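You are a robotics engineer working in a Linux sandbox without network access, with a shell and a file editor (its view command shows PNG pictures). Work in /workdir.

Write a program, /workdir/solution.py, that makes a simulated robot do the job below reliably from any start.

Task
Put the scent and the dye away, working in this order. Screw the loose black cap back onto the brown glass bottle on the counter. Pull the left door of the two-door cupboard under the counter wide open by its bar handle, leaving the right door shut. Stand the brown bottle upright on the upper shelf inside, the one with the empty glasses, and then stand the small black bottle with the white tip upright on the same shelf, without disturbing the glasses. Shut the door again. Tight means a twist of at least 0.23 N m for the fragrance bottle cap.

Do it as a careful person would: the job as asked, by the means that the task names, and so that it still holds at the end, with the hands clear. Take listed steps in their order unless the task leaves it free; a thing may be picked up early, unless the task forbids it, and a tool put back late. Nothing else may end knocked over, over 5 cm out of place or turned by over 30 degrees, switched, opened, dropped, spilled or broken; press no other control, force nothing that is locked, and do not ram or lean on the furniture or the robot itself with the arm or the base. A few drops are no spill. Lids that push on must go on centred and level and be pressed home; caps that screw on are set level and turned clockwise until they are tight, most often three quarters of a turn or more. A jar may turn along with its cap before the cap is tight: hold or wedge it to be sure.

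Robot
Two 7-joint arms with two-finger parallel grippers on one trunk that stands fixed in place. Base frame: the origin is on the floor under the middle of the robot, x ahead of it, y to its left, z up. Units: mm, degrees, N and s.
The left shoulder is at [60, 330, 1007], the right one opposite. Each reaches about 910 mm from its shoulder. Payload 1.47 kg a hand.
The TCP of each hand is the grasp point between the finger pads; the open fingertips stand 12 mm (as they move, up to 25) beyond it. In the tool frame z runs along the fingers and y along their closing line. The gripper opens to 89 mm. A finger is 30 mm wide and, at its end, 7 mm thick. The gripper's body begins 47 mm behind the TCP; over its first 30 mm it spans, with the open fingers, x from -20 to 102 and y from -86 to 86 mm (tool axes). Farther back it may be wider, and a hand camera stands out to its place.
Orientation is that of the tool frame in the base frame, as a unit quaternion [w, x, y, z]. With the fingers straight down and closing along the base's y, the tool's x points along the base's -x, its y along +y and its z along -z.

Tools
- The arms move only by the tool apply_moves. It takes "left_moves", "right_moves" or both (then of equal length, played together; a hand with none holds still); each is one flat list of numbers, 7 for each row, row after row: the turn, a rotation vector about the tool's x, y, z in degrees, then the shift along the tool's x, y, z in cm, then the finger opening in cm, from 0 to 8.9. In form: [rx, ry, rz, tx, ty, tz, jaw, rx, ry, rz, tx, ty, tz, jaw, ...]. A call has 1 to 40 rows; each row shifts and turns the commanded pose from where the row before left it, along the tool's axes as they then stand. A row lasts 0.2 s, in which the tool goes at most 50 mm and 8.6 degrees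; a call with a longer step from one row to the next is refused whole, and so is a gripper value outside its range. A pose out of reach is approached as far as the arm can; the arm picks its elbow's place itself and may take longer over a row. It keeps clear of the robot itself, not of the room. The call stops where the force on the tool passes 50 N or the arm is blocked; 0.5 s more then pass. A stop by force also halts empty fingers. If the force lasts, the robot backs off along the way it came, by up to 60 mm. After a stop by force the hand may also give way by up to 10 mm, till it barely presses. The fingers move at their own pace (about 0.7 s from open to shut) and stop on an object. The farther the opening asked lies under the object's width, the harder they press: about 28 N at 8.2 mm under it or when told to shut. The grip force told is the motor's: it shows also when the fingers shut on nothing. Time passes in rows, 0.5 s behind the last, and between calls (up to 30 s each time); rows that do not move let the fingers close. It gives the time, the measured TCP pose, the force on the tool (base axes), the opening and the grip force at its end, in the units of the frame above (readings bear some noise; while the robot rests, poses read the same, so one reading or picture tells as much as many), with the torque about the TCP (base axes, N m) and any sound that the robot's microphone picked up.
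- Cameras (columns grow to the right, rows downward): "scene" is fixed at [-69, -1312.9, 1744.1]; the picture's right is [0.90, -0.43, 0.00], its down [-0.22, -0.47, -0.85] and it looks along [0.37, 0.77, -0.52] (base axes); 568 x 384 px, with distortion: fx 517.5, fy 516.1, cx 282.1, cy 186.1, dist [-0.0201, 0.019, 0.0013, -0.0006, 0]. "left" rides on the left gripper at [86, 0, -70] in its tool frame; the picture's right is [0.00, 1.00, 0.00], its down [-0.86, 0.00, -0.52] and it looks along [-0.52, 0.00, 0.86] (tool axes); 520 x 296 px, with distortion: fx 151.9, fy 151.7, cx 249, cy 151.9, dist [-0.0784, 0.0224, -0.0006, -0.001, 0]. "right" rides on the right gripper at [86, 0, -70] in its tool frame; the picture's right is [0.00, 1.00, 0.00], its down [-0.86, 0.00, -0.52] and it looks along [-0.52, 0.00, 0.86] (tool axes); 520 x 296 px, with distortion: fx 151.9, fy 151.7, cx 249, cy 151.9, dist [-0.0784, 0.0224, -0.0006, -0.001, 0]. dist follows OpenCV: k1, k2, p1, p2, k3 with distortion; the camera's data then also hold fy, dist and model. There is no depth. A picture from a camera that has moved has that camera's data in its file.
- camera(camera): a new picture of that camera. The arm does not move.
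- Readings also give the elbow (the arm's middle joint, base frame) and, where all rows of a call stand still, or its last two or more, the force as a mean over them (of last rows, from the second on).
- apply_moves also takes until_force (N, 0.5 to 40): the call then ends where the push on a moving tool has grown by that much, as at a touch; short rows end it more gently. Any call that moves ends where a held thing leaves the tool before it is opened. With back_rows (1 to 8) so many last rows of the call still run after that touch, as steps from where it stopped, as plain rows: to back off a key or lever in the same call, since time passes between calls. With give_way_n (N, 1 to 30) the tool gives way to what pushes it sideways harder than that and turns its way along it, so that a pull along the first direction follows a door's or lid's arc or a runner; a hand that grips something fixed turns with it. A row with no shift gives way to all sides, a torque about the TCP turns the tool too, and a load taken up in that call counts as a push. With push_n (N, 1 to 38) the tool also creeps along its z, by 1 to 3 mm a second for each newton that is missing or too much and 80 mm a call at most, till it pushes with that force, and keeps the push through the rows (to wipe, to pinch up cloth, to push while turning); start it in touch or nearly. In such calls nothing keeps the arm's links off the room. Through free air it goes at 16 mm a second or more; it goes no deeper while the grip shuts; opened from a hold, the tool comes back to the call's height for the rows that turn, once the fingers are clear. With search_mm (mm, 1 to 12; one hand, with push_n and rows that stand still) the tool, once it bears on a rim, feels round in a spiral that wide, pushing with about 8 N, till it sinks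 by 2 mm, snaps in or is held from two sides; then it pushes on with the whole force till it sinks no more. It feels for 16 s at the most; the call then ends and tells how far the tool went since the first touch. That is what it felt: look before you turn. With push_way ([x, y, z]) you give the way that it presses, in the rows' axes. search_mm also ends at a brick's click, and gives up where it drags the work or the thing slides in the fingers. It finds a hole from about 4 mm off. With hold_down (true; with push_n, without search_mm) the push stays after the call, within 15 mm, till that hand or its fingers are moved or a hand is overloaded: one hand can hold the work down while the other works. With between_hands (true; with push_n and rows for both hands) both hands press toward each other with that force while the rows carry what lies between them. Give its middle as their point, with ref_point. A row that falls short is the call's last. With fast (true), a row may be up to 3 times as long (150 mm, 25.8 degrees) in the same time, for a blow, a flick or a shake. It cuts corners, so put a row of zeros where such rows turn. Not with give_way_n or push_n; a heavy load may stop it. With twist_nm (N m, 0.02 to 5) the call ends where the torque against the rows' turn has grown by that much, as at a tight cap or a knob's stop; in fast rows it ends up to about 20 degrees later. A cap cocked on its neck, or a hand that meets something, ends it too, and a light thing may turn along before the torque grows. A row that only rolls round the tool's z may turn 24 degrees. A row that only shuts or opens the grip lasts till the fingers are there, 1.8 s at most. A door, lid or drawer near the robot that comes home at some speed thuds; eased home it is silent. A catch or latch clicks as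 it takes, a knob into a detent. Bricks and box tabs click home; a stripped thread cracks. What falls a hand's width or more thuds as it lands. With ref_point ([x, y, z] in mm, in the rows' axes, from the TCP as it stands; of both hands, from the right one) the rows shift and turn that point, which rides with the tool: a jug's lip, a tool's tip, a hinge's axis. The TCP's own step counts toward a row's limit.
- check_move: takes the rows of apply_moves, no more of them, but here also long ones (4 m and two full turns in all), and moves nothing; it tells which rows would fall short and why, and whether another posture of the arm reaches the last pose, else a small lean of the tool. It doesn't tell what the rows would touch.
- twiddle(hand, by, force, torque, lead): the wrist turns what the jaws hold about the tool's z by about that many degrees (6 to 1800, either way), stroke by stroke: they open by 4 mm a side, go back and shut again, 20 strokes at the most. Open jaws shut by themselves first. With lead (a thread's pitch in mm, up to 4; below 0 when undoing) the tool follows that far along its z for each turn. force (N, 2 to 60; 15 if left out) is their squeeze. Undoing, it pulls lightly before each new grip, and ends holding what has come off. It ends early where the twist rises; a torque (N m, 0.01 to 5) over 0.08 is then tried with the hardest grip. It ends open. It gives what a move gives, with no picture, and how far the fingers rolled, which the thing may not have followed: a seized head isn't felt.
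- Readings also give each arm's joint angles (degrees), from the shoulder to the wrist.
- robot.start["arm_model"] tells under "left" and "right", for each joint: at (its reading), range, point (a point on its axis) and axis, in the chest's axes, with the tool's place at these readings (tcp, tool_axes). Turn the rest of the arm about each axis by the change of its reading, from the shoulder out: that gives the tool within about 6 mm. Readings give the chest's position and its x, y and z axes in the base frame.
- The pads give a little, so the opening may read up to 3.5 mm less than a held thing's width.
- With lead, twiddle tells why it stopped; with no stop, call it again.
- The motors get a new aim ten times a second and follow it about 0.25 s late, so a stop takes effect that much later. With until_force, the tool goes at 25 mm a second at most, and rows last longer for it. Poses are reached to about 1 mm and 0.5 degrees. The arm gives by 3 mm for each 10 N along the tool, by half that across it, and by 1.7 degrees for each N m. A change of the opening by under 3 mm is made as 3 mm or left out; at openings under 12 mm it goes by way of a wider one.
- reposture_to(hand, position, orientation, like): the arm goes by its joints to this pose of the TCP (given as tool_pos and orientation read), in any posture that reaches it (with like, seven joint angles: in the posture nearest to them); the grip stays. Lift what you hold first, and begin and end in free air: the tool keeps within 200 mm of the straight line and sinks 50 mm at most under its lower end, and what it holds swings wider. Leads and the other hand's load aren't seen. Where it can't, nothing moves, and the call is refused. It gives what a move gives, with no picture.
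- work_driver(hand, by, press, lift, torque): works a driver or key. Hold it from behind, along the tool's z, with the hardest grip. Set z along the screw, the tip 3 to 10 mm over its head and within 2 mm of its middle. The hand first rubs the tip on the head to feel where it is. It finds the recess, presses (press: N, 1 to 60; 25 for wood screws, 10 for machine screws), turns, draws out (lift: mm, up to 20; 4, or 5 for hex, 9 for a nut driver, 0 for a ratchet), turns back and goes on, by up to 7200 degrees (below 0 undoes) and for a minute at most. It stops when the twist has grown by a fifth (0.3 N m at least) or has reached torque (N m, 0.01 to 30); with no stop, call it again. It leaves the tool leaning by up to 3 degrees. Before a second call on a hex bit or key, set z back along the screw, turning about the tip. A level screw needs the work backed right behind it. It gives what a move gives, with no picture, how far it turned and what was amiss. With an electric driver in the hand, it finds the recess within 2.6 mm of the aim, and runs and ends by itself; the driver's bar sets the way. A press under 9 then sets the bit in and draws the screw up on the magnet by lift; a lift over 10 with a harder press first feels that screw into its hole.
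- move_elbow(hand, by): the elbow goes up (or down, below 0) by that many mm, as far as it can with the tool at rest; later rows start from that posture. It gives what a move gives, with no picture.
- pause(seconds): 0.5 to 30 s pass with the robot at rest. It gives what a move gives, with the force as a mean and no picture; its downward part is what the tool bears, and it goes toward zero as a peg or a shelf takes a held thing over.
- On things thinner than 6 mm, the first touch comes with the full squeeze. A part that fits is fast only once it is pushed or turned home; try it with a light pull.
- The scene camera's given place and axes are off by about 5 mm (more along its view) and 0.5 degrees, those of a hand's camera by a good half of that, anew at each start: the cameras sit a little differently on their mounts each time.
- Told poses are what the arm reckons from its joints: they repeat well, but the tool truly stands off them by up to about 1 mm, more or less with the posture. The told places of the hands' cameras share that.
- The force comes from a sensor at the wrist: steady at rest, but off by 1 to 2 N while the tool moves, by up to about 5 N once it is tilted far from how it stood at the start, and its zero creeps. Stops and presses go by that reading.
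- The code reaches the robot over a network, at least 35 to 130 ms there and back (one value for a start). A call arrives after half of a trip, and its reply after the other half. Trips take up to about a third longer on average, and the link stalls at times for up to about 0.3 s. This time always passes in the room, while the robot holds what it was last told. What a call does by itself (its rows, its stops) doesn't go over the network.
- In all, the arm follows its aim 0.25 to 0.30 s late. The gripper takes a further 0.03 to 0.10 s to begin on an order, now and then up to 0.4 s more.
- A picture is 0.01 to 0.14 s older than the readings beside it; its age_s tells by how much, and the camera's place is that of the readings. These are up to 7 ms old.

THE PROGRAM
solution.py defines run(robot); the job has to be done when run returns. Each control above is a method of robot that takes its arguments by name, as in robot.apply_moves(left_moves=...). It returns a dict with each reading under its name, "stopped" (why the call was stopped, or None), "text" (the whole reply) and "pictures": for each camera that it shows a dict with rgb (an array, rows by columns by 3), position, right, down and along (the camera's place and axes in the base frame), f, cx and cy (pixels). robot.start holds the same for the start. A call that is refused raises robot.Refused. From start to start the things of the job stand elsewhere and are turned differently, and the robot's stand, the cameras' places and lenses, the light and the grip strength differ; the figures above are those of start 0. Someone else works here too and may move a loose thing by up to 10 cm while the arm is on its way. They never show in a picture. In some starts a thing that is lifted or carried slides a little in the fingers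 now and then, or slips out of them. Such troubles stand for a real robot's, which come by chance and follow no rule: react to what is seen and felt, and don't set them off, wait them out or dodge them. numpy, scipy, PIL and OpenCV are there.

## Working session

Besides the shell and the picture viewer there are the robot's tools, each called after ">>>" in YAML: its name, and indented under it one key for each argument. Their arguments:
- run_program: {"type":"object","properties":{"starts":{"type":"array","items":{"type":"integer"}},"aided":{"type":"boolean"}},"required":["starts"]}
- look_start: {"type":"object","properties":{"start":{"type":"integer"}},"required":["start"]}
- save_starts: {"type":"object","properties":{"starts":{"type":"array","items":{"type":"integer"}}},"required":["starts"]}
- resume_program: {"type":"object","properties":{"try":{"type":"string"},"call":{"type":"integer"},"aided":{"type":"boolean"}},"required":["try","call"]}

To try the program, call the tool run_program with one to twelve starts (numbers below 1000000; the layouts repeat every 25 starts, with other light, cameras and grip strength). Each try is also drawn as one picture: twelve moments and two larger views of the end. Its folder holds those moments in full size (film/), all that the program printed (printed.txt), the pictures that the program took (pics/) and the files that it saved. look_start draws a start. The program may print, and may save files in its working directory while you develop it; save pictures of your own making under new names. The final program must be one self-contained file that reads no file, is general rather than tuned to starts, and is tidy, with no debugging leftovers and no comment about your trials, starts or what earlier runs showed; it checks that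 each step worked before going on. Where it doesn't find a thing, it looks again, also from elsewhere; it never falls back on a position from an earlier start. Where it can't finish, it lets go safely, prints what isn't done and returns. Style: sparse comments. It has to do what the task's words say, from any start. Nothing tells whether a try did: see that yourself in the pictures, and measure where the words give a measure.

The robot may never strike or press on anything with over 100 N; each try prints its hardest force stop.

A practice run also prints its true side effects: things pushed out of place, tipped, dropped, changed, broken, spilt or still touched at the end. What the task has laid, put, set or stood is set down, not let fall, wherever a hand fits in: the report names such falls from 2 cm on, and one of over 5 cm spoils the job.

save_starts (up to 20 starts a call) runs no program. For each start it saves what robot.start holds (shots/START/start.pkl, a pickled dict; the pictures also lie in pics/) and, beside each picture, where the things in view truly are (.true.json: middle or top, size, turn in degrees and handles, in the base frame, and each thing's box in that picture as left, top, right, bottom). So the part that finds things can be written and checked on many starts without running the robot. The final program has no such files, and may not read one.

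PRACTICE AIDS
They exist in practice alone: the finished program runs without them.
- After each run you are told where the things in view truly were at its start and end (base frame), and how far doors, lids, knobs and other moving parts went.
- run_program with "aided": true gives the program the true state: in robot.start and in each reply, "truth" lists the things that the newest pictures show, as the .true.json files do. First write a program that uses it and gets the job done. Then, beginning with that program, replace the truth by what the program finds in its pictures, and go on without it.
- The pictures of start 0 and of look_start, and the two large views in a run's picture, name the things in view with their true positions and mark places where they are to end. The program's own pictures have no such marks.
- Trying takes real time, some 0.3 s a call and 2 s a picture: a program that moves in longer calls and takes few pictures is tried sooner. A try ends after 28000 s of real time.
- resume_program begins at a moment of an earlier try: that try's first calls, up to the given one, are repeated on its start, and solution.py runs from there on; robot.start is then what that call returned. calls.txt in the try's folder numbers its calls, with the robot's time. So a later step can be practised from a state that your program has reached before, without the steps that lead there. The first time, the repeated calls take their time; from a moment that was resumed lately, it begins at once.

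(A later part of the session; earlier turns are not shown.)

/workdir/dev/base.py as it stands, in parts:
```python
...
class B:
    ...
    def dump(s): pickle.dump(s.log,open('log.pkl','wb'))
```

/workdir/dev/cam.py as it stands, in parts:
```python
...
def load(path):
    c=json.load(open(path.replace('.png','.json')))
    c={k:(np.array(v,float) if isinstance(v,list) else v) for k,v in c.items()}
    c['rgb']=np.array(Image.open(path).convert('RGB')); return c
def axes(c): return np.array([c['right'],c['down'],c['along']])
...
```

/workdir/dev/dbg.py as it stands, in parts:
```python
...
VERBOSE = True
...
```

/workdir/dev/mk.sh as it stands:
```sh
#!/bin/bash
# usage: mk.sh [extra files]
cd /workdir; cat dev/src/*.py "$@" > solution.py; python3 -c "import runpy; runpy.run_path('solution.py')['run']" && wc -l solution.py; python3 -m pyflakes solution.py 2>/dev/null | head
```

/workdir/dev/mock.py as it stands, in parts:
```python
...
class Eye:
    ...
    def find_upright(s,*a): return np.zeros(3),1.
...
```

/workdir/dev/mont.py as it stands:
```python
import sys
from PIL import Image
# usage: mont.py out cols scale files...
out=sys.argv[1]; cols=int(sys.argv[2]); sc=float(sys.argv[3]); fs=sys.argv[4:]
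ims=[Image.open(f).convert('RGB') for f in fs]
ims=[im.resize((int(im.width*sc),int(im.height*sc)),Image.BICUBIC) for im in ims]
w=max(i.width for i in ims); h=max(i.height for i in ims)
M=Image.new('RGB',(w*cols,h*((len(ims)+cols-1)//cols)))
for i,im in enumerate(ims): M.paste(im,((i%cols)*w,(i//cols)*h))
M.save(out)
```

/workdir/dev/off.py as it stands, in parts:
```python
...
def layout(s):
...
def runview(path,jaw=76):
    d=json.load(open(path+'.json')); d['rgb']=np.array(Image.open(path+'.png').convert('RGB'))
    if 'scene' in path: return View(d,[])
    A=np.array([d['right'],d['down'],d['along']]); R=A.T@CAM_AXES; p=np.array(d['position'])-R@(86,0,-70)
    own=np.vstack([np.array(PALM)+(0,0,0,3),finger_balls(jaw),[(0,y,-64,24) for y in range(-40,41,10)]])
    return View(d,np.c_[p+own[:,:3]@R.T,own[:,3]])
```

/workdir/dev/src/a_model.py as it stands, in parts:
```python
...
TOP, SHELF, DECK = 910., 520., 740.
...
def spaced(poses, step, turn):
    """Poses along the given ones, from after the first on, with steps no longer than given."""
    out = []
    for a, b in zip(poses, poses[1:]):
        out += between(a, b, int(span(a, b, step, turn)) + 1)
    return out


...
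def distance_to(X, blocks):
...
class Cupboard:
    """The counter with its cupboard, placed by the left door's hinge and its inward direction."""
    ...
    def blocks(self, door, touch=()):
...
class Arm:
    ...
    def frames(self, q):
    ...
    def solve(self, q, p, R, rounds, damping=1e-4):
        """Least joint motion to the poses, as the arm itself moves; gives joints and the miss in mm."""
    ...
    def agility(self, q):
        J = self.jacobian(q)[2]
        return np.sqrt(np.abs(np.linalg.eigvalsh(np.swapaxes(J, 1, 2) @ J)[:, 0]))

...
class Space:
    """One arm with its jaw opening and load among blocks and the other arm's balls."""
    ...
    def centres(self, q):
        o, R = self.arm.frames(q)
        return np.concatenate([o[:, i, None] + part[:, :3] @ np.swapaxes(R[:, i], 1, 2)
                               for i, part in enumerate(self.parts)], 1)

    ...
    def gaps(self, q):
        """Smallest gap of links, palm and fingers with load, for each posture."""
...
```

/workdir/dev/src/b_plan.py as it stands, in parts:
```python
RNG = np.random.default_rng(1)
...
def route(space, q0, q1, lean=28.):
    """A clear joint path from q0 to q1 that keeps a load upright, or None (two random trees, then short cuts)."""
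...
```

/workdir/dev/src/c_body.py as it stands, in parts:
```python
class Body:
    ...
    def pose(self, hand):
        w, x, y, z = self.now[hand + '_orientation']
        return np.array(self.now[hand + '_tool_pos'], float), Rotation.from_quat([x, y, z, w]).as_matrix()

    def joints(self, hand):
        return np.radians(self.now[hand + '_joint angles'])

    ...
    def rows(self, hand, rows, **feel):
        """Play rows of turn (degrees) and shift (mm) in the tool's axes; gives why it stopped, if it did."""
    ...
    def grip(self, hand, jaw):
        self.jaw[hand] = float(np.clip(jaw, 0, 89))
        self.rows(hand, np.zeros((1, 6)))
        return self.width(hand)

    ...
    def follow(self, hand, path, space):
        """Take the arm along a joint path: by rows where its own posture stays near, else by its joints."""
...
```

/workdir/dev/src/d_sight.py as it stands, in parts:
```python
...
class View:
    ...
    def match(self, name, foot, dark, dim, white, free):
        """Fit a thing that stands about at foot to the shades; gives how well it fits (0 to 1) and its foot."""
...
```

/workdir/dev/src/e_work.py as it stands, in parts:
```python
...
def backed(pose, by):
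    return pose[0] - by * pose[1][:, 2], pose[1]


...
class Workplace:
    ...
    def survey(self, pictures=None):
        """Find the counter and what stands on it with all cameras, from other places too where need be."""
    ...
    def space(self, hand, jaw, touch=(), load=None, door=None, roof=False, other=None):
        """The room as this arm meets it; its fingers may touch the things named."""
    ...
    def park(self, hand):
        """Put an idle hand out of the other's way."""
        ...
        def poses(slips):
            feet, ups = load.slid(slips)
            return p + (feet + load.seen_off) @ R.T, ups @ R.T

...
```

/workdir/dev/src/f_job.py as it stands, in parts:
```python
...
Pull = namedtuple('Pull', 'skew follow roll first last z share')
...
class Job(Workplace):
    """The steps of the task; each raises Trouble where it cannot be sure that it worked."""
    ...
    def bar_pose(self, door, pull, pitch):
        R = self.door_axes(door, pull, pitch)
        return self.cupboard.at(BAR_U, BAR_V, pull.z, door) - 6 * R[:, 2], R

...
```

```bash
cd /workdir; cat dev/off.py; cd runs/037_start55/pics; python3 ../../../dev/mont.py /tmp/m.png 2 1.3 231_left.png 233_left.png 238_left.png 244_left.png 246_left.png 249_left.png
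```

```text
import pickle, json, time, sys, glob
for f in sorted(glob.glob('dev/src/[a-z]_*.py')): exec(open(f).read())
np.set_printoptions(precision=1,suppress=True,linewidth=200)
def layout(s):
    d=pickle.load(open(f'shots/{s}/start.pkl','rb')); T={}
    for c in ['scene','right','left']:
        for t in json.load(open(f'shots/{s}/pics/000_{c}.true.json'))['things']: T.setdefault(t['name'],t)
    door=T['left wax counter cupboard door']; piv=np.array(door['pivot']); h=np.array(door['handles'][0])
    yaw=round((bearing(h-piv)-bearing([BAR_U,BAR_V])+180)%360-180)
    cup=Cupboard(piv[0],piv[1],yaw)
    th={'bottle':np.r_[T['lemon fragrance bottle']['centre'][:2],TOP],'dye':np.r_[T['dye bottle']['centre'][:2],TOP],'cap':cup.at(87,-399,TOP)}
    arms={h:Arm(d['arm_model'][h],np.array(d['chest position'])) for h in HANDS}
    return d,cup,th,arms

def start_views(d,arms):
    balls=np.vstack([Space(arms[h],d[h+'_gripper_width'],[]).balls(np.radians(d[h+'_joint angles'])) for h in HANDS])
    for h in HANDS:
        p,R=arms[h].poses(np.radians(d[h+'_joint angles'])); balls=np.vstack([balls]+[[*(p[0]+R[0]@(0,y,-64)),24] for y in range(-40,41,10)])
    return [View(d['pictures'][c],balls) for c in ('scene','left','right')]

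from PIL import Image
CAM_AXES=np.array([[0,1,0],[-.856,0,-.517],[-.517,0,.856]])
def runview(path,jaw=76):
    d=json.load(open(path+'.json')); d['rgb']=np.array(Image.open(path+'.png').convert('RGB'))
    if 'scene' in path: return View(d,[])
    A=np.array([d['right'],d['down'],d['along']]); R=A.T@CAM_AXES; p=np.array(d['position'])-R@(86,0,-70)
    own=np.vstack([np.array(PALM)+(0,0,0,3),finger_balls(jaw),[(0,y,-64,24) for y in range(-40,41,10)]])
    return View(d,np.c_[p+own[:,:3]@R.T,own[:,3]])
```

View /tmp/m.png

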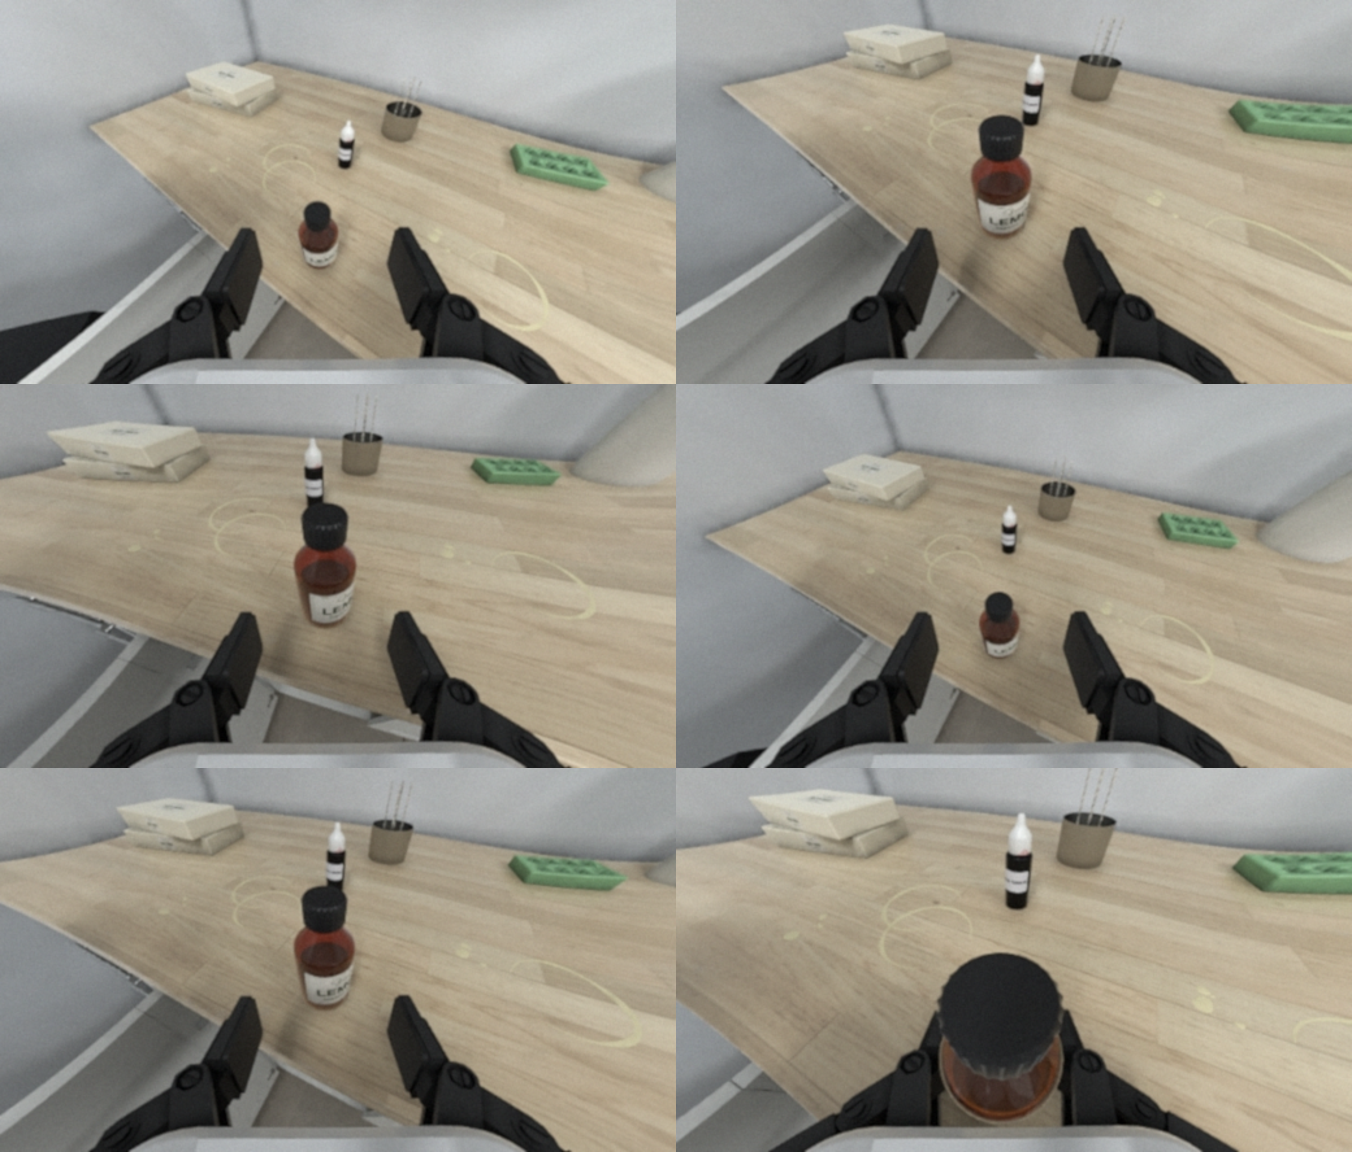

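```bash
cd /workdir; cat > dev/looks.py <<'EOF'
import re, glob, sys, os
exec(open('dev/off.py').read())
def looks(pattern):
    out=[]
    for run in sorted(glob.glob(pattern)):
        if not os.path.exists(run+'/log.txt'): continue
        pics=sorted(p[:-4] for p in glob.glob(run+'/pics/*.png') if not os.path.basename(p).startswith('000'))
        lines=open(run+'/log.txt').read().split('\n'); k=-1; cup=None; capped=False; jaw=76
        for i,l in enumerate(lines):
            m=re.search(r' w([\d.]+)/',l)
            if m: jaw=float(m.group(1))
            if l.startswith('   survey (array'):
                v=[float(x) for x in re.findall(r'-?\d+\.\d*',l)[:4]]; cup=Cupboard(v[0],v[1],v[3])
            if 'push_n' in l: capped=True
            if l.startswith('    true ') and not l.startswith('    true 0'):
                k+=1
                T={a:(np.array(eval(b),float),float(c) if c!='None' else 0) for a,b,c in re.findall(r'([BCD])(\[.*?\])/([\w.]+)',l)}
                nxt=lines[i+1]
                out.append(dict(run=run,pic=pics[k],T=T,cup=cup,capped=capped,jaw=jaw,next=nxt,line=i))
    return out
if __name__=='__main__':
    L=looks('runs/03[67]_start*'); rows=[]
    for d in L:
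        m=re.match(r'   look \d+ (\w+) (.*)',d['next'])
        if not m or m.group(1)=='cap': continue
        name=m.group(1); est=eval(m.group(2)).get(name); key='B' if name=='bottle' else 'D'
        if key not in d['T'] or est is None: continue
        v=runview(d['pic'],d['jaw']); true=d['T'][key][0][:2]; foot=np.r_[est,TOP]
        shape='open bottle' if name=='bottle' and not d['capped'] else name
        x,share=v.find_upright(shape,foot,(14,14,1))
        rows.append((name,np.linalg.norm(foot-v.at),np.linalg.norm(foot[:2]-true),np.linalg.norm((foot+x)[:2]-true),share,-v.axes[2,2],d['pic']))
    pickle.dump(rows,open('/tmp/looks.pkl','wb'))
    for name in ('bottle','dye'):
        for lo,hi in ((0,240),(240,300),(300,600)):
            r=np.array([x[1:6] for x in rows if x[0]==name and lo<x[1]<=hi])
            if len(r): print(name,lo,hi,len(r),'match',np.percentile(r[:,1],[50,90,100]),'outline',np.percentile(r[:,2],[50,90,100]),'share',np.percentile(r[:,3],[0,10,50]).round(2).tolist())
    for x in sorted(rows,key=lambda x:-x[3])[:10]: print(x[0],np.round(x[1:6],2).tolist(),x[6])
EOF
export OMP_NUM_THREADS=1 OPENBLAS_NUM_THREADS=1; time python3 dev/looks.py
```

```text
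bottle 0 240 47 match [ 3.   5.5 11.3] outline [2.6 5.  6.1] share [0.33, 0.4, 0.48]
bottle 240 300 132 match [ 3.4  7.1 10.5] outline [3.  4.9 7.1] share [0.33, 0.41, 0.5]
dye 0 240 22 match [2.8 4.8 6. ] outline [2.  4.8 5.6] share [0.39, 0.4, 0.44]
dye 240 300 22 match [2.3 4.9 6.2] outline [2.8 5.6 6.7] share [0.39, 0.41, 0.44]
bottle [290.04, 7.57, 7.08, 0.44, 0.86] runs/037_start44/pics/006_right
dye [286.51, 4.92, 6.68, 0.44, 0.86] runs/036_start14/pics/143_right
bottle [207.19, 5.04, 6.11, 0.51, 0.78] runs/036_start14/pics/125_right
bottle [262.78, 6.04, 6.06, 0.45, 0.86] runs/036_start13/pics/026_right
bottle [208.64, 5.44, 5.76, 0.48, 0.86] runs/037_start44/pics/009_right
bottle [289.6, 5.26, 5.74, 0.39, 0.86] runs/036_start13/pics/005_right
dye [285.86, 3.04, 5.65, 0.41, 0.78] runs/036_start21/pics/254_right
dye [288.84, 4.19, 5.64, 0.39, 0.86] runs/036_start13/pics/169_right
dye [207.28, 4.75, 5.63, 0.44, 0.86] runs/036_start14/pics/145_right
bottle [292.93, 5.08, 5.44, 0.54, 0.78] runs/037_start44/pics/131_right
real	1m7.057s
user	0m59.328s
sys	0m8.786s
```

```bash
cd /workdir; grep -n "  >\|Trouble" runs/037_start46/log.txt | cut -c1-160 | sed -n '1,20p'; grep -n "#8[5-9] \|#9[0-3] \|#12[4-9] \|#130 " runs/037_start46/log.txt | cut -c1-330; echo; grep -h "out of reach" runs/03[2-7]*/log.txt | sed 's/.*(row [0-9]*: //' | sed 's/short by.*//' | sort | uniq -c | sort -rn | head
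```

```text
4:  > left to park the left hand n294 cost 0.2 lead True tag  q [  37.  -36.  -22.   96.  -14.  117. -128.] dev 0.3
6:  > right to the bottle n551 cost 1.1 lead True tag [68. 28.] q [ 34.  13.  -7. 103.  79.  36. -97.] dev 2.0
20:  > right to set the bottle down n304 cost 2.1 lead True tag [ 603. -228.  910.] q [  10.   10.  -19.  120.   78.   65. -123.] dev 2.4
32:  > right to the bottle n226 cost 1.2 lead True tag 90 q [ 20.  16. -11.  77.   3.  87. -96.] dev 0.8
43:  > right to the cap n218 cost 2.4 lead True tag -90 q [ 26.  48.  -8.  29.   6. 104. -53.] dev 2.7
54:  > right to the neck n113 cost 1.0 lead True tag 0.0 q [   5.   14.    7.   82.   -2.   83. -154.] dev 6.3
71:  > right to the cap n30 cost 1.6 lead True tag  q [ 23.  15. -15.  81.   4.  85.  59.] dev 1.0
76:  > left to hold the bottle n12 cost 2.0 lead True tag [-86.  13.  42.] q [  45.   19.  -28.  100.   95.   69. -114.] dev 4.1
90:  > left to park the left hand n330 cost 0.5 lead True tag  q [  37.  -36.  -22.   97.  -14.  117. -118.] dev 1.4
92:  > right to park the right hand n315 cost 0.3 lead True tag  q [ 24. -33. -16.  97. -10. 115.  96.] dev 1.1
104:  > left to the handle n11 cost 3.0 lead False tag [  0.   1. 180.  33.  75. 819.   0.] q [ 23.  45.  53. 123.  73. -81. 143.] dev 1.8
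163:  > left to park the left hand n245 cost 1.8 lead False tag  q [-68. -48.   6. 118.  48. 113.   4.] dev 2.6
165:  > left to the handle n82 cost 1.5 lead True tag [-30.   1. 180.  20.  20. 765.   0.] q [-72.  16.  25. 154.  35.  75.  13.] dev 0.2
173:  > left to park the left hand n341 cost 0.4 lead True tag  q [-59. -37.  24.  96.  16. 117.  17.] dev 0.5
175:  > right to the bottle n313 cost 2.2 lead True tag [-40.  20.] q [ 27.  -6.  13. 127. -76.  71. 117.] dev 0.8
189:  > right to set the bottle down n113 cost 2.0 lead True tag [647.  55. 520.] q [  53.   78.   16.   77. -101.   79.  151.] dev 2.3
202:  > right to the dye n246 cost 3.0 lead True tag [-2. 20.] q [ 40.  36.  19.  75. -90.  58. 101.] dev 1.5
216:  > right to set the dye down n33 cost 1.8 lead True tag [648. 175. 520.] q [  43.   70.   15.   99. -144.   68.  160.] dev 1.6
229:  > right to park the right hand n348 cost 0.8 lead True tag  q [ 25. -46.  -7. 111. -23. 103.  52.] dev 5.7
231:  > left to the door n89 cost 1.4 lead True tag [ -30.    0.  180.   30.   15. -200.] q [-71.   6.  27. 145.  53.  73.  29.] dev 3.1
109:   #85 t168.6 apply_ l13  p[425.2, 10.2, 822.8] F[0.5, 1.5, 4.0] T[-0.03, 0.02, -0.01] w11.6/28 
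110:   #86 t170.0 apply_ l1  p[424.9, 10.3, 822.7] F[-0.2, -0.4, -0.4] T[0.03, -0.06, 0.06] w41.6/0 
111:   #87 t172.3 apply_ l7  p[428.6, 7.8, 824.9] F[-0.1, -0.1, -0.4] T[0.01, -0.02, 0.01] w41.6/0 
112:   #88 t174.3 apply_ l1  p[428.8, 9.1, 825.1] F[1.6, 1.9, 1.4] T[0.26, -0.12, -0.06] w12.0/28 
113:   #89 t177.6 apply_ l20  p[242.5, 209.1, 824.9] F[1.3, -0.1, 3.9] T[-0.09, 0.0, -0.06] w12.0/28  left hand out of reach, approached as far as the arm can: row 13 (row 13: the arm would meet the robot's body; short by 23.0 mm and 4.0 degrees)
114:   #90 t179.2 apply_ l1  p[242.5, 209.3, 824.9] F[-0.4, -0.3, -0.3] T[0.02, -0.07, 0.01] w41.6/0 
115:   #91 t180.3 apply_ l3  p[234.2, 225.4, 891.4] F[-0.1, -0.4, -0.4] T[0.04, -0.03, 0.0] w41.6/0 
116:   #92 t182.0 apply_ l26  p[234.7, 225.5, 893.1] F[-0.1, -0.3, -0.3] T[0.03, -0.02, 0.01] w41.6/0  left hand out of reach, approached as far as the arm can: row 1 (row 1: the arm would meet the robot's body; short by 12.0 mm and 3.0 degrees)
117:   #93 t182.9 apply_ l37  p[234.6, 225.5, 893.0] F[-0.1, -0.4, -0.2] T[0.04, -0.02, 0.01] w41.6/0  left hand out of reach, approached as far as the arm can: row 1 (row 1: the arm would meet the robot's body; short by 11.0 mm and 4.0 degrees)
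148:   #124 t210.0 apply_ l38  p[234.6, 225.5, 893.0] F[-0.2, -0.4, -0.3] T[0.05, -0.02, 0.01] w41.6/0  left hand out of reach, approached as far as the arm can: row 1 (row 1: the arm would meet the robot's body; short by 11.0 mm and 3.0 degrees)
149:   #125 t211.5 apply_ l30  p[234.6, 225.5, 893.0] F[0.0, -0.2, -0.1] T[0.03, 0.01, 0.0] w41.6/0  left hand out of reach, approached as far as the arm can: row 1 (row 1: the arm would meet the robot's body; short by 14.0 mm and 3.0 degrees)
150:   #126 t213.3 apply_ l17  p[237.0, 240.7, 887.5] F[0.0, -0.4, -0.3] T[0.07, -0.01, 0.01] w41.6/0  left hand out of reach, approached as far as the arm can: row 3 (row 3: the arm would meet the robot's body; short by 7.0 mm and 2.0 degrees)
151:   #127 t215.5 apply_ l8  p[310.4, 288.9, 807.8] F[-0.5, -0.1, -0.3] T[0.02, -0.08, 0.01] w41.6/0 
152:   #128 t216.6 repost l  dev 1.5 p[323.7, 288.3, 797.3] F[-0.1, -0.1, -0.3] T[0.02, -0.02, 0.01] w41.6/0 
153:   #129 t219.4 apply_ l11  p[383.6, 301.6, 772.7] F[0.2, -0.3, -0.3] T[0.05, 0.02, 0.02] w41.6/0 
154:   #130 t220.4 repost l  dev 2.8 p[410.5, 311.0, 773.6] F[0.0, -0.5, -0.2] T[0.07, -0.02, 0.04] w41.6/0 

     45 the arm would meet the robot's body; 
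      5 the arm is stretched; 
      2 the arm would meet the other arm; 
```

```bash
cd /workdir; cat > /tmp/t1.py <<'EOF'
exec(open('dev/off.py').read())
def selfgaps(arm,q,jaw,cup):
    sp=Space(arm,jaw,[]); X=sp.centres(q)[0]; out={}
    for a in range(3,8):
        for b in range(0,a-1):
            A,B=X[sp.link==a],X[sp.link==b]
            d=np.linalg.norm(A[:,None]-B,axis=2)-sp.radius[sp.link==a,None]-sp.radius[sp.link==b]
            if d.min()<60: out[a,b]=round(float(d.min()))
        for k,blk in enumerate(cup.blocks(0)[-3:]):
            d=distance_to(X[sp.link==a],[blk])-sp.radius[sp.link==a]
            if d.min()<60: out[a,'blk%d'%k]=round(float(d.min()))
    return out
d,cup,th,arms=layout(21); arm=arms['left']
print(cup.hinge)
j=Job.__new__(Job); j.cupboard=cup
q=np.radians([23.,45,53,123,73,-81,143]); pull=Pull(0,1,180,33,75,819,.4)
path=[backed(j.bar_pose(0,pull,33),110)]+[j.bar_pose(a,pull,33) for a in np.linspace(0,35,8)]+[j.bar_pose(35,pull,75)]+[j.bar_pose(a,pull,75) for a in np.linspace(35,88,14)]
for p,R in spaced([[x[0] for x in arm.poses(q)]]+path,20,5):
    q,miss=arm.solve(q,p,R,5)
    if p[0]<300: print(p,np.degrees(q[0]).round(),selfgaps(arm,q,12,cup))
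d,cup,th,arms=layout(5); arm=arms['left']
q=np.radians([-117,21,36,155,-158,-51,19.]); p,R=arm.poses(q); q,_=arm.solve(q,np.array([202,370.7,844.2]),R[0],5); print(p,selfgaps(arm,q,42,cup))
EOF
python3 /tmp/t1.py
```

```text
[573. 329.   0.]
[297.7 111.2 824.8] [-134.   -1.  175.  140.  175.  -24.   -6.] {(3, 1): 8, (5, 3): 31, (6, 4): 31, (7, 5): -25}
[289.9 121.  824.8] [-134.    1.  173.  142.  175.  -24.  -11.] {(3, 1): 8, (5, 3): 31, (6, 4): 31, (7, 5): -25}
[282.9 131.4 824.8] [-130.    3.  169.  144.  175.  -24.  -16.] {(3, 1): 8, (5, 3): 31, (6, 4): 31, (7, 4): 60, (7, 5): -25}
[275.9 141.7 824.8] [-124.    6.  161.  147.  175.  -24.  -18.] {(3, 1): 8, (5, 3): 31, (6, 4): 31, (7, 4): 60, (7, 5): -25}
[269.6 152.5 824.8] [-116.    8.  153.  149.  175.  -24.  -18.] {(3, 1): 8, (5, 3): 31, (6, 4): 31, (7, 4): 60, (7, 5): -25}
[263.3 163.3 824.8] [-111.   11.  148.  151.  175.  -24.  -17.] {(3, 1): 8, (5, 3): 31, (6, 4): 31, (7, 4): 60, (7, 5): -25}
[257.8 174.5 824.8] [-111.   14.  146.  153.  175.  -24.  -18.] {(3, 1): 8, (5, 3): 31, (6, 4): 31, (7, 4): 60, (7, 5): -25}
[252.3 185.7 824.8] [-111.   16.  145.  155.  173.  -25.  -20.] {(3, 1): 8, (5, 3): 30, (6, 4): 31, (7, 4): 59, (7, 5): -25}
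[247.6 197.3 824.8] [-112.   19.  143.  157.  172.  -25.  -23.] {(3, 1): 8, (5, 3): 29, (6, 4): 31, (7, 0): 57, (7, 4): 59, (7, 5): -25}
[242.9 208.9 824.8] [-113.   21.  142.  158.  170.  -26.  -25.] {(3, 1): 8, (5, 3): 28, (6, 4): 31, (7, 0): 53, (7, 4): 59, (7, 5): -25}
[239.1 220.8 824.8] [-113.   24.  140.  160.  167.  -27.  -27.] {(3, 1): 8, (5, 0): 55, (5, 3): 27, (6, 4): 31, (7, 0): 51, (7, 4): 58, (7, 5): -25}
[235.2 232.7 824.8] [-114.   26.  138.  161.  165.  -29.  -30.] {(3, 1): 8, (5, 0): 49, (5, 3): 25, (6, 0): 57, (6, 4): 31, (7, 0): 50, (7, 4): 58, (7, 5): -25}
[232.2 244.8 824.8] [-115.   29.  136.  162.  163.  -30.  -32.] {(3, 1): 8, (5, 0): 44, (5, 3): 23, (6, 0): 51, (6, 4): 31, (7, 0): 52, (7, 4): 58, (7, 5): -25}
[229.2 256.9 824.8] [-116.   31.  134.  163.  161.  -32.  -35.] {(3, 1): 8, (5, 0): 41, (5, 3): 21, (6, 0): 46, (6, 4): 31, (7, 0): 49, (7, 4): 58, (7, 5): -25}
[227.1 269.2 824.8] [-117.   33.  132.  163.  158.  -33.  -38.] {(3, 1): 8, (5, 0): 40, (5, 3): 19, (6, 0): 43, (6, 4): 31, (7, 0): 44, (7, 4): 58, (7, 5): -25}
[225.  281.5 824.8] [-118.   35.  129.  163.  156.  -35.  -41.] {(3, 1): 8, (5, 0): 39, (5, 3): 16, (6, 0): 40, (6, 4): 31, (7, 0): 39, (7, 4): 57, (7, 5): -25}
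[223.7 294.  824.8] [-118.   38.  126.  163.  153.  -37.  -44.] {(3, 1): 8, (5, 0): 40, (5, 3): 14, (6, 0): 40, (6, 4): 31, (7, 0): 37, (7, 4): 57, (7, 5): -25}
[222.5 306.4 824.8] [-119.   39.  124.  163.  151.  -39.  -47.] {(3, 1): 8, (5, 0): 42, (5, 3): 11, (6, 0): 41, (6, 4): 31, (7, 0): 37, (7, 4): 57, (7, 5): -25}
[222.1 318.9 824.8] [-119.   41.  121.  163.  149.  -41.  -51.] {(3, 1): 8, (5, 0): 46, (5, 3): 8, (6, 0): 43, (6, 4): 31, (7, 0): 38, (7, 4): 57, (7, 5): -25}
[221.8 331.4 824.8] [-120.   43.  118.  162.  146.  -43.  -54.] {(3, 1): 8, (5, 0): 50, (5, 3): 6, (6, 0): 47, (6, 4): 31, (7, 0): 40, (7, 4): 57, (7, 5): -25}
[222.3 343.9 824.8] [-120.   45.  115.  161.  144.  -46.  -57.] {(3, 1): 8, (5, 0): 56, (5, 3): 3, (6, 0): 52, (6, 4): 31, (7, 0): 44, (7, 4): 57, (7, 5): -25}
[222.8 356.3 824.8] [-120.   46.  112.  160.  142.  -48.  -60.] {(3, 1): 8, (5, 3): 0, (6, 0): 58, (6, 4): 30, (7, 0): 49, (7, 4): 57, (7, 5): -25}
[[193.5 366.5 840.1]] {(3, 1): 8, (5, 3): -5, (6, 0): 52, (6, 4): 31, (7, 0): 21, (7, 5): -25}
```

```bash
cd /workdir; cat > dev/x_self.py <<'EOF'

def run(robot):
    import re
    job = Job(robot); job.survey(robot.start['pictures']); b = job.body
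    global VERBOSE; VERBOSE = False
    hand = 'left'; arm = b.arms[hand]; job.park('right')
    sp = job.space(hand, 42, roof=True); b.jaw[hand] = 42.; b.grip(hand, 42)
    def own(q):
        X = sp.centres(q); best = np.full(len(X), 1e3)
        for a, below in ((4, 1), (5, 1), (6, 2), (7, 3)):
            A, B = sp.link == a, sp.link <= below
            d = np.linalg.norm(X[:, A, None] - X[:, None, B], axis=3) - sp.radius[A, None] - sp.radius[B]
            best = np.minimum(best, d.min((1, 2)))
        return best
    data = []
    q = RNG.uniform(np.radians([-140, -40, -170, 110, -170, -85, -160]), np.radians([60, 80, 170, 165, 170, 150, 160]), (6000, 7))
    p, R = arm.poses(q)
    ok = (p[:, 2] < 1050) & (p[:, 0] > 150) & (R[:, 2, 2] < .1); q = q[ok]
    ok = (sp.gaps(q).min(1) > 8) & (own(q) > 55) & (own(q) < 90) & (arm.agility(q) > .06); q = q[ok]
    print(len(q), 'postures')
    left = list(range(len(q)))
    for n in range(26):
        i = min(RNG.choice(left, min(12, len(left)), replace=False), key=lambda i: np.abs(q[i] - b.joints(hand)).sum()); left.remove(i)
        try:
            way = route(sp, b.joints(hand), q[i])
            if way is None: continue
            b.follow(hand, way, sp)
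        except Trouble as e:
            print('  ', e); continue
        q0 = b.joints(hand); p0, R0 = b.pose(hand)
        for k in range(8):
            best = None
            for _ in range(6):
                d = RNG.normal(size=3); d *= 3.2 / np.linalg.norm(d); w = RNG.normal(size=3) * .45
                qq, Q, P, M = q0, [], p0, R0
                for r in range(40):
                    P = P + M @ d; M = M @ Rotation.from_rotvec(w, degrees=True).as_matrix()
                    qq = arm.solve(qq, P, M, 3)[0]; Q.append(qq[0])
                g = own(np.array(Q)).min()
                if best is None or g < best[0]: best = g, d, w, np.array(Q)
            g, d, w, Q = best
            r = robot.check_move(left_moves=[*w, *(d / 10), 4.2] * 40)
            data.append((Q, r['text']))
            if n < 1: print('  ', round(g), r['text'][:200])
    pickle.dump(data, open('probe.pkl', 'wb'))
EOF
dev/mk.sh dev/dbg.py dev/x_self.py
```

```text
1934 solution.py
```

>>> run_program:
  starts: [3]

```text
start 3: the program ran to its end; ended at 433 s after 379 calls; force stops 0; side effects: none; picture: runs/038_start3/film.png
truly, at the start (base frame, mm): lemon fragrance bottle middle [799.0, -125.0, 960.0], turned -23.0 degrees; left wax counter cupboard door middle [632.0, 86.0, 510.0], turned to 0.0 degrees (shut 0.0, open 94.0); dye bottle middle [758.0, 130.0, 954.0], turned -90.0 degrees
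truly, at the end (base frame, mm): lemon fragrance bottle middle [799.0, -125.0, 960.0], turned -23.0 degrees; left wax counter cupboard door middle [632.0, 86.0, 510.0], turned to 0.0 degrees (shut 0.0, open 94.0); dye bottle middle [758.0, 130.0, 954.0], turned -90.0 degrees
truly, parts that move: left wax counter cupboard door turns from 0 (shut) to 94 (open) degrees: 0 at the start, 0 to 0 on the way, 0 at the end; top wax counter drawer slides from 0 (shut) to 475 (open) mm: 0 at the start, 0 to 0 on the way, 0 at the end; second wax counter drawer slides from 0 (shut) to 475 (open) mm: 0 at the start, 0 to 0 on the way, 0 at the end
   survey (array([626. , 279.9,   0. ]), -0.1) {'bottle': [802.2, -127.7], 'dye': [763.6, 130.3], 'cap': [707.8, -123.5]}
  > right to park the right hand n304 cost 0.3 lead True tag  q [  54.  -41.  -28.   96.  -21.  120. -118.] dev 0.2
206 postures
   13 every row is in reach
   13 every row is in reach
   45 every row is in reach
   -40 left hand would fall short: row 34, 35, 36, 37, 38, 39, 40 (row 34: the arm would meet the robot's body; short by 3.0 mm and 1.0 degrees; no clear posture reaches the last pose from here; it does with
   5 every row is in reach
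   1 every row is in reach
   7 every row is in reach
   23 every row is in reach
   # 149 reposture_to REFUSED reposture_to was refused (it found no way there; nothing moved)
   reposture_to was refused (it found no way there; nothing moved)
   # 187 reposture_to REFUSED reposture_to was refused (it found no way there; nothing moved)
   reposture_to was refused (it found no way there; nothing moved)
   # 195 reposture_to REFUSED reposture_to was refused (it found no way there; nothing moved)
   reposture_to was refused (it found no way there; nothing moved)
```

```bash
cd /workdir; cat > /tmp/t2.py <<'EOF'
import re
exec(open('dev/off.py').read())
d,cup,th,arms=layout(3); arm=arms['left']; sp=Space(arm,42,[])
data=pickle.load(open('runs/038_start3/probe.pkl','rb'))
def feats(q):
    X=sp.centres(q); out={}
    for a in range(3,8):
        for b in range(0,a-1):
            A,B=sp.link==a,sp.link==b
            out[a,b]=(np.linalg.norm(X[:,A,None]-X[:,None,B],axis=3)-sp.radius[A,None]-sp.radius[B]).min((1,2))
        out[a,'deck']=(distance_to(X[:,sp.link==a],cup.blocks(0)[-3:-2])-sp.radius[sp.link==a]).min(1)
    return out
okmin={}; fails=[]
for Q,t in data:
    m=re.search(r'\(row (\d+): ([^;]*);',t); n=40
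    f=feats(Q)
    if m:
        n=int(m.group(1))-1
        if 'body' in m.group(2) or 'itself' in m.group(2): fails.append((n,m.group(2),{k:round(float(v[n])) for k,v in f.items()},np.degrees(Q[n]).round(),round(float(sp.gaps(Q[n]).min())) if 0 else 0, arm.poses(Q[n])[0][0]))
    if n>1:
        for k,v in f.items(): okmin.setdefault(k,[]).append(v[:n-1].min())
print({k:np.sort(v)[:3].round().tolist() for k,v in okmin.items() if min(v)<60})
print(len(data),len(fails))
for n,why,f,q,_,p in fails: print(n,why[-12:],{k:v for k,v in f.items() if v<35 and k not in ((3,1),(7,5),(6,4))},q,p.round())
import collections; print(collections.Counter(re.search(r'\(row (\d+): ([^;]*);',t).group(2) for Q,t in data if '(row' in t))
EOF
python3 /tmp/t2.py
```

```text
{(3, 0): [11.0, 11.0, 11.0], (3, 1): [-68.0, -68.0, -67.0], (3, 'deck'): [-15.0, 16.0, 34.0], (4, 0): [-69.0, -58.0, -21.0], (4, 1): [-89.0, -82.0, -62.0], (4, 'deck'): [-28.0, 7.0, 24.0], (5, 0): [-52.0, -50.0, -43.0], (5, 1): [-58.0, -47.0, -45.0], (5, 3): [-31.0, -31.0, -31.0], (5, 'deck'): [-52.0, -32.0, -32.0], (6, 0): [-29.0, -13.0, -0.0], (6, 1): [-41.0, -28.0, -11.0], (6, 3): [6.0, 6.0, 6.0], (6, 4): [-12.0, -12.0, -12.0], (6, 'deck'): [9.0, 22.0, 23.0], (7, 0): [-27.0, -14.0, -11.0], (7, 1): [-48.0, -47.0, -18.0], (7, 3): [33.0, 33.0, 33.0], (7, 4): [28.0, 29.0, 29.0], (7, 5): [-25.0, -25.0, -25.0], (7, 'deck'): [-1.0, -0.0, 0.0]}
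184 56
33 robot's body {(4, 1): 7, (5, 0): -14, (5, 1): 26, (6, 'deck'): 15, (7, 'deck'): -4} [  77.   79.  -46.  171.  150.   59. -175.] [219. 514. 666.]
26 robot's body {(4, 0): 22, (4, 1): 26, (5, 0): 13, (5, 1): 21} [ -26.  -39.   -3.  181.   12.    9. -135.] [335. 478. 864.]
35 robot's body {(3, 0): 32, (4, 0): 13, (4, 1): -2, (5, 0): -24, (5, 1): -21} [-25. -60. -31. 181.  60.  19. -67.] [324. 517. 943.]
25 robot's body {(4, 0): 24, (4, 1): -2, (5, 0): -9, (5, 1): -14} [  27.   50. -138.  176.  102.  101. -139.] [170. 640. 954.]
36 robot's body {} [   9.  -34. -136.  160.   84.   85. -175.] [161. 664. 913.]
34 robot's body {(4, 1): 32, (5, 0): 12, (5, 1): 22, (6, 1): 34, (7, 1): 34} [  14.   66. -163.  176.   85.  113. -114.] [  95.  611. 1044.]
23 robot's body {(7, 0): 1} [-24.  34. -53. 157.  46. 135.  41.] [236. 357. 961.]
24 robot's body {(7, 0): -3, (7, 1): 31} [-44. -57. -41. 165.  34. 101. 117.] [ 228.  360. 1045.]
38 robot's body {(4, 0): -4, (5, 0): -62, (5, 1): -24, (5, 3): -12, (6, 0): -19, (6, 1): -32, (7, 0): 1, (7, 1): -18} [ 85.  49.  -7. 176. 125. -58.  85.] [255. 443. 939.]
22 robot's body {(4, 'deck'): 15, (5, 0): -14, (5, 3): -22, (5, 'deck'): -42} [ 29.  77. -14. 149. 119. -68.  24.] [183. 567. 858.]
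12 robot's body {(6, 'deck'): 34, (7, 'deck'): 1} [ 44.  40. -13. 159.  87.   6.  67.] [209. 353. 621.]
8 robot's body {(7, 'deck'): 11} [ 51.  48. -22. 158.  64.  15.  70.] [198. 381. 608.]
10 robot's body {(7, 'deck'): 7} [ 42.  40. -22. 159.  69.  17.  65.] [207. 368. 621.]
9 robot's body {(6, 'deck'): 18, (7, 'deck'): -7} [ 36.  45. -12. 155. 111.   9.  31.] [197. 365. 605.]
24 robot's body {(7, 'deck'): -2} [ 13.  20. -30. 166. 103.  28.  14.] [241. 387. 668.]
9 robot's body {(7, 'deck'): 10} [ 49.  43. -21. 160.  70.  10.  69.] [212. 384. 622.]
11 robot's body {(7, 'deck'): 7} [ 53.  43. -27. 160.  63.  18.  78.] [206. 381. 627.]
13 robot's body {(5, 3): 19, (7, 'deck'): -3} [-15.  51.  29. 154.  72. -33. 107.] [258. 348. 598.]
19 robot's body {(5, 3): 28, (7, 'deck'): -5} [-18.  52.  32. 146.  99. -26.  75.] [243. 326. 601.]
9 robot's body {(5, 3): 17, (7, 'deck'): -4} [-32.  48.  35. 161.  55. -34. 111.] [264. 352. 612.]
10 robot's body {(5, 3): 26, (7, 'deck'): -6} [-22.  42.  34. 160.  71. -28. 111.] [260. 351. 630.]
11 robot's body {(5, 3): 22, (7, 'deck'): -6} [-20.  41.  32. 161.  72. -31. 107.] [259. 367. 637.]
20 robot's body {(3, 'deck'): 27, (4, 0): 28, (4, 1): 15, (5, 0): 4, (5, 1): -4} [ 82. 101. -47. 168. 175.  20.  88.] [207. 661. 886.]
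34 robot's body {(4, 0): -26, (5, 0): -49, (5, 1): 25, (5, 3): -31, (6, 3): 6, (7, 3): 34, (7, 4): 29} [ -9.  51.  -9. 176.  29. -95. 124.] [293. 538. 791.]
36 robot's body {(5, 3): -30, (7, 0): -6} [  3.  39.  32. 155. 128. -80. 118.] [208. 436. 863.]
38 robot's body {(5, 0): -9, (5, 1): 27, (5, 3): 1, (6, 0): -9, (6, 1): 15, (7, 0): -12, (7, 1): -18} [  7. -38.  31. 171. 156. -47.  18.] [210. 398. 891.]
32 robot's body {(4, 0): 28, (4, 1): 26, (5, 0): -27, (5, 3): -12, (6, 0): 21, (7, 0): 30} [  1.  16.  50. 181. 104. -58. 115.] [247. 434. 835.]
37 robot's body {(5, 3): -27, (7, 0): -5} [ -3.  27.  46. 155. 134. -74.  83.] [214. 396. 866.]
11 robot's body {(5, 0): 22, (5, 'deck'): -11, (6, 'deck'): 18, (7, 'deck'): -2} [-39.  58.  26. 153. 124.  44.  60.] [285. 148. 628.]
13 robot's body {(5, 'deck'): 13, (6, 'deck'): 27, (7, 'deck'): 0} [-44.  48.  28. 156. 115.  41.  60.] [292. 179. 653.]
10 robot's body {(5, 0): 18, (5, 'deck'): 5, (6, 'deck'): 13, (7, 'deck'): 0} [-43.  50.  31. 158. 128.  41.  67.] [282. 160. 654.]
11 robot's body {(5, 0): 28, (5, 'deck'): 21, (6, 'deck'): 22, (7, 'deck'): 0} [-45.  45.  35. 160. 123.  38.  71.] [284. 161. 673.]
12 robot's body {(5, 'deck'): 18, (6, 'deck'): 29, (7, 'deck'): -1} [-31.  52.  30. 152. 133.  36.  61.] [282. 144. 625.]
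14 robot's body {(5, 'deck'): 14, (6, 'deck'): 29, (7, 'deck'): 1} [-34.  58.  32. 150. 128.  36.  69.] [278. 114. 629.]
10 robot's body {(5, 'deck'): 34, (6, 'deck'): 33, (7, 'deck'): -3} [-34.  47.  36. 154. 130.  30.  70.] [275. 135. 652.]
12 robot's body {(5, 0): 31, (5, 3): 34} [-87.  62. 127. 164. 169. -22. 135.] [163.  80. 932.]
18 robot's body {(5, 0): 25, (5, 3): 17, (6, 0): 30} [-91.  68. 132. 164. 169. -35. 133.] [141. 116. 942.]
20 robot's body {(5, 0): 33, (5, 3): 8, (6, 0): 31} [-105.   74.  126.  161.  172.  -42.  138.] [186. 156. 968.]
22 robot's body {(5, 0): 27, (5, 3): 26} [-102.   57.  134.  165.  166.  -28.  139.] [199. 138. 901.]
22 robot's body {(5, 3): 16} [-84.  61. 120. 160. 159. -36. 127.] [173. 130. 899.]
38 robot's body {(4, 0): 12, (5, 0): 24, (5, 3): -1} [-140.   70.   68.  177.  -30.  -49.  144.] [396. 533. 936.]
36 robot's body {(4, 0): 15, (4, 1): 26, (5, 0): 3, (5, 3): 13} [-96.  25.  68. 181.  -4. -37. -23.] [370. 374. 775.]
22 robot's body {(4, 0): 24, (5, 0): -13, (5, 3): -10} [-88.  70.  49. 176. -11. -57. -21.] [395. 305. 760.]
33 robot's body {(4, 0): 15, (4, 1): 26, (5, 0): -22, (5, 3): 9} [-98.  55.  59. 181.  -3. -40. -14.] [361. 307. 759.]
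6 robot's body {(7, 'deck'): -2} [-12.  42.  67. 155. -82.  77.   1.] [254. 183. 708.]
5 robot's body {(6, 'deck'): 24, (7, 'deck'): -2} [-12.  42.  63. 158. -87.  78.   0.] [261. 216. 699.]
9 robot's body {(7, 'deck'): 2} [-26.  36.  68. 163. -92.  71.  -7.] [268. 234. 705.]
4 robot's body {(7, 'deck'): -1} [-17.  39.  70. 157. -78.  78.  -3.] [253. 212. 721.]
4 robot's body {(7, 'deck'): -2} [-17.  41.  68. 156. -77.  76.  -4.] [248. 206. 712.]
3 robot's body {(7, 'deck'): -4} [-23.  38.  72. 160. -82.  73.  -5.] [255. 212. 717.]
14 robot's body {(7, 'deck'): 3} [-24.  41.  62. 159. -91.  72. -18.] [272. 243. 687.]
12 robot's body {(4, 0): 14} [-72.  48. 104. 171. -64.   4. -12.] [188.  -5. 901.]
28 robot's body {(4, 0): -25, (4, 1): 26, (5, 0): 10, (5, 3): 18} [-55.  17.  86. 181. -52. -34. -24.] [153.  21. 843.]
24 robot's body {(4, 0): 16} [-68.  43. 114. 171. -66.   2.  -7.] [130. -27. 913.]
16 robot's body {(4, 0): 14} [-73.  67.  85. 172. -62.  14. -33.] [196.  13. 887.]
21 robot's body {} [-97. -44.  83. 169. 161.  24. -90.] [306. 569. 828.]
Counter({"the arm would meet the robot's body": 56, 'joint 2, 6 at its end (1 is at the shoulder)': 2, 'joint 5, 7 at its end (1 is at the shoulder)': 1, 'joint 6, 7 at its end (1 is at the shoulder)': 1})
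```

```bash
cd /workdir; cat >> /tmp/t2.py <<'EOF'
print()
def seg(a,b,c,d):
    s=np.linspace(0,1,15)[:,None]; return np.linalg.norm((a+(b-a)*s)[:,None]-(c+(d-c)*s),axis=2).min()
def simple(q):
    o,R=arm.frames(q); o=o[0]; sh=o[0]; base=sh-(0,0,267)
    return [round(x) for x in (seg(base,sh,o[3],o[5]),seg(base,sh,o[5],o[6]),seg(base,sh,o[6],o[7]),np.linalg.norm(o[5]-sh),seg(o[0],o[2],o[6],o[7]))], o[3].round(), o[5].round()
for n,why,f,q,_,p in fails:
    if min(v for k,v in f.items() if k[1]=='deck')>12 and min(v for k,v in f.items() if k[1] in (0,1) and k[0]>3)>0: print(q,*simple(np.radians(q)))
print(simple(np.radians([-117,21,36,155,-158,-51,19.])))
EOF
python3 /tmp/t2.py | tail -22
```

```text
28 robot's body {(4, 0): -25, (4, 1): 26, (5, 0): 10, (5, 3): 18} [-55.  17.  86. 181. -52. -34. -24.] [153.  21. 843.]
24 robot's body {(4, 0): 16} [-68.  43. 114. 171. -66.   2.  -7.] [130. -27. 913.]
16 robot's body {(4, 0): 14} [-73.  67.  85. 172. -62.  14. -33.] [196.  13. 887.]
21 robot's body {} [-97. -44.  83. 169. 161.  24. -90.] [306. 569. 828.]
Counter({"the arm would meet the robot's body": 56, 'joint 2, 6 at its end (1 is at the shoulder)': 2, 'joint 5, 7 at its end (1 is at the shoulder)': 1, 'joint 6, 7 at its end (1 is at the shoulder)': 1})

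[ -26.  -39.   -3.  181.   12.    9. -135.] [111, 134, 241, 134, 241] [ -70.  269. 1268.] [ 172.  392. 1045.]
[   9.  -34. -136.  160.   84.   85. -175.] [203, 221, 253, 242, 290] [-127.  396. 1229.] [-55. 519. 908.]
[  14.   66. -163.  176.   85.  113. -114.] [135, 160, 202, 160, 202] [ 304.  285. 1172.] [ -26.  397. 1124.]
[-24.  34. -53. 157.  46. 135.  41.] [214, 163, 156, 258, 171] [ 216.  445. 1232.] [ 98. 572. 927.]
[-87.  62. 127. 164. 169. -22. 135.] [187, 173, 173, 222, 173] [ 115.  571. 1172.] [ 233.  245. 1118.]
[-91.  68. 132. 164. 169. -35. 133.] [187, 147, 147, 222, 147] [  94.  589. 1149.] [ 226.  263. 1139.]
[-105.   74.  126.  161.  172.  -42.  138.] [199, 147, 147, 237, 147] [  30.  605. 1117.] [ 257.  337. 1139.]
[-102.   57.  134.  165.  166.  -28.  139.] [183, 158, 158, 217, 158] [  50.  559. 1197.] [ 232.  268. 1123.]
[-84.  61. 120. 160. 159. -36. 127.] [203, 172, 172, 242, 172] [ 131.  567. 1172.] [ 262.  247. 1112.]
[-140.   70.   68.  177.  -30.  -49.  144.] [125, 139, 261, 154, 266] [-125.  549. 1089.] [166. 420. 940.]
[-96.  25.  68. 181.  -4. -37. -23.] [111, 117, 231, 134, 257] [  93.  476. 1264.] [172. 362. 941.]
[-72.  48. 104. 171. -64.   4. -12.] [157, 186, 270, 186, 270] [ 173.  513. 1213.] [ 212.  224. 1018.]
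[-68.  43. 114. 171. -66.   2.  -7.] [157, 186, 269, 186, 269] [ 173.  483. 1236.] [ 186.  196. 1033.]
[-73.  67.  85. 172. -62.  14. -33.] [153, 178, 261, 180, 263] [ 189.  574. 1117.] [221. 253. 979.]
[-97. -44.  83. 169. 161.  24. -90.] [166, 196, 227, 196, 242] [ 136.  139. 1222.] [ 246.  390. 1003.]
([221, 160, 135, 268, 174], array([  22.,  473., 1265.]), array([106., 586., 944.]))
```

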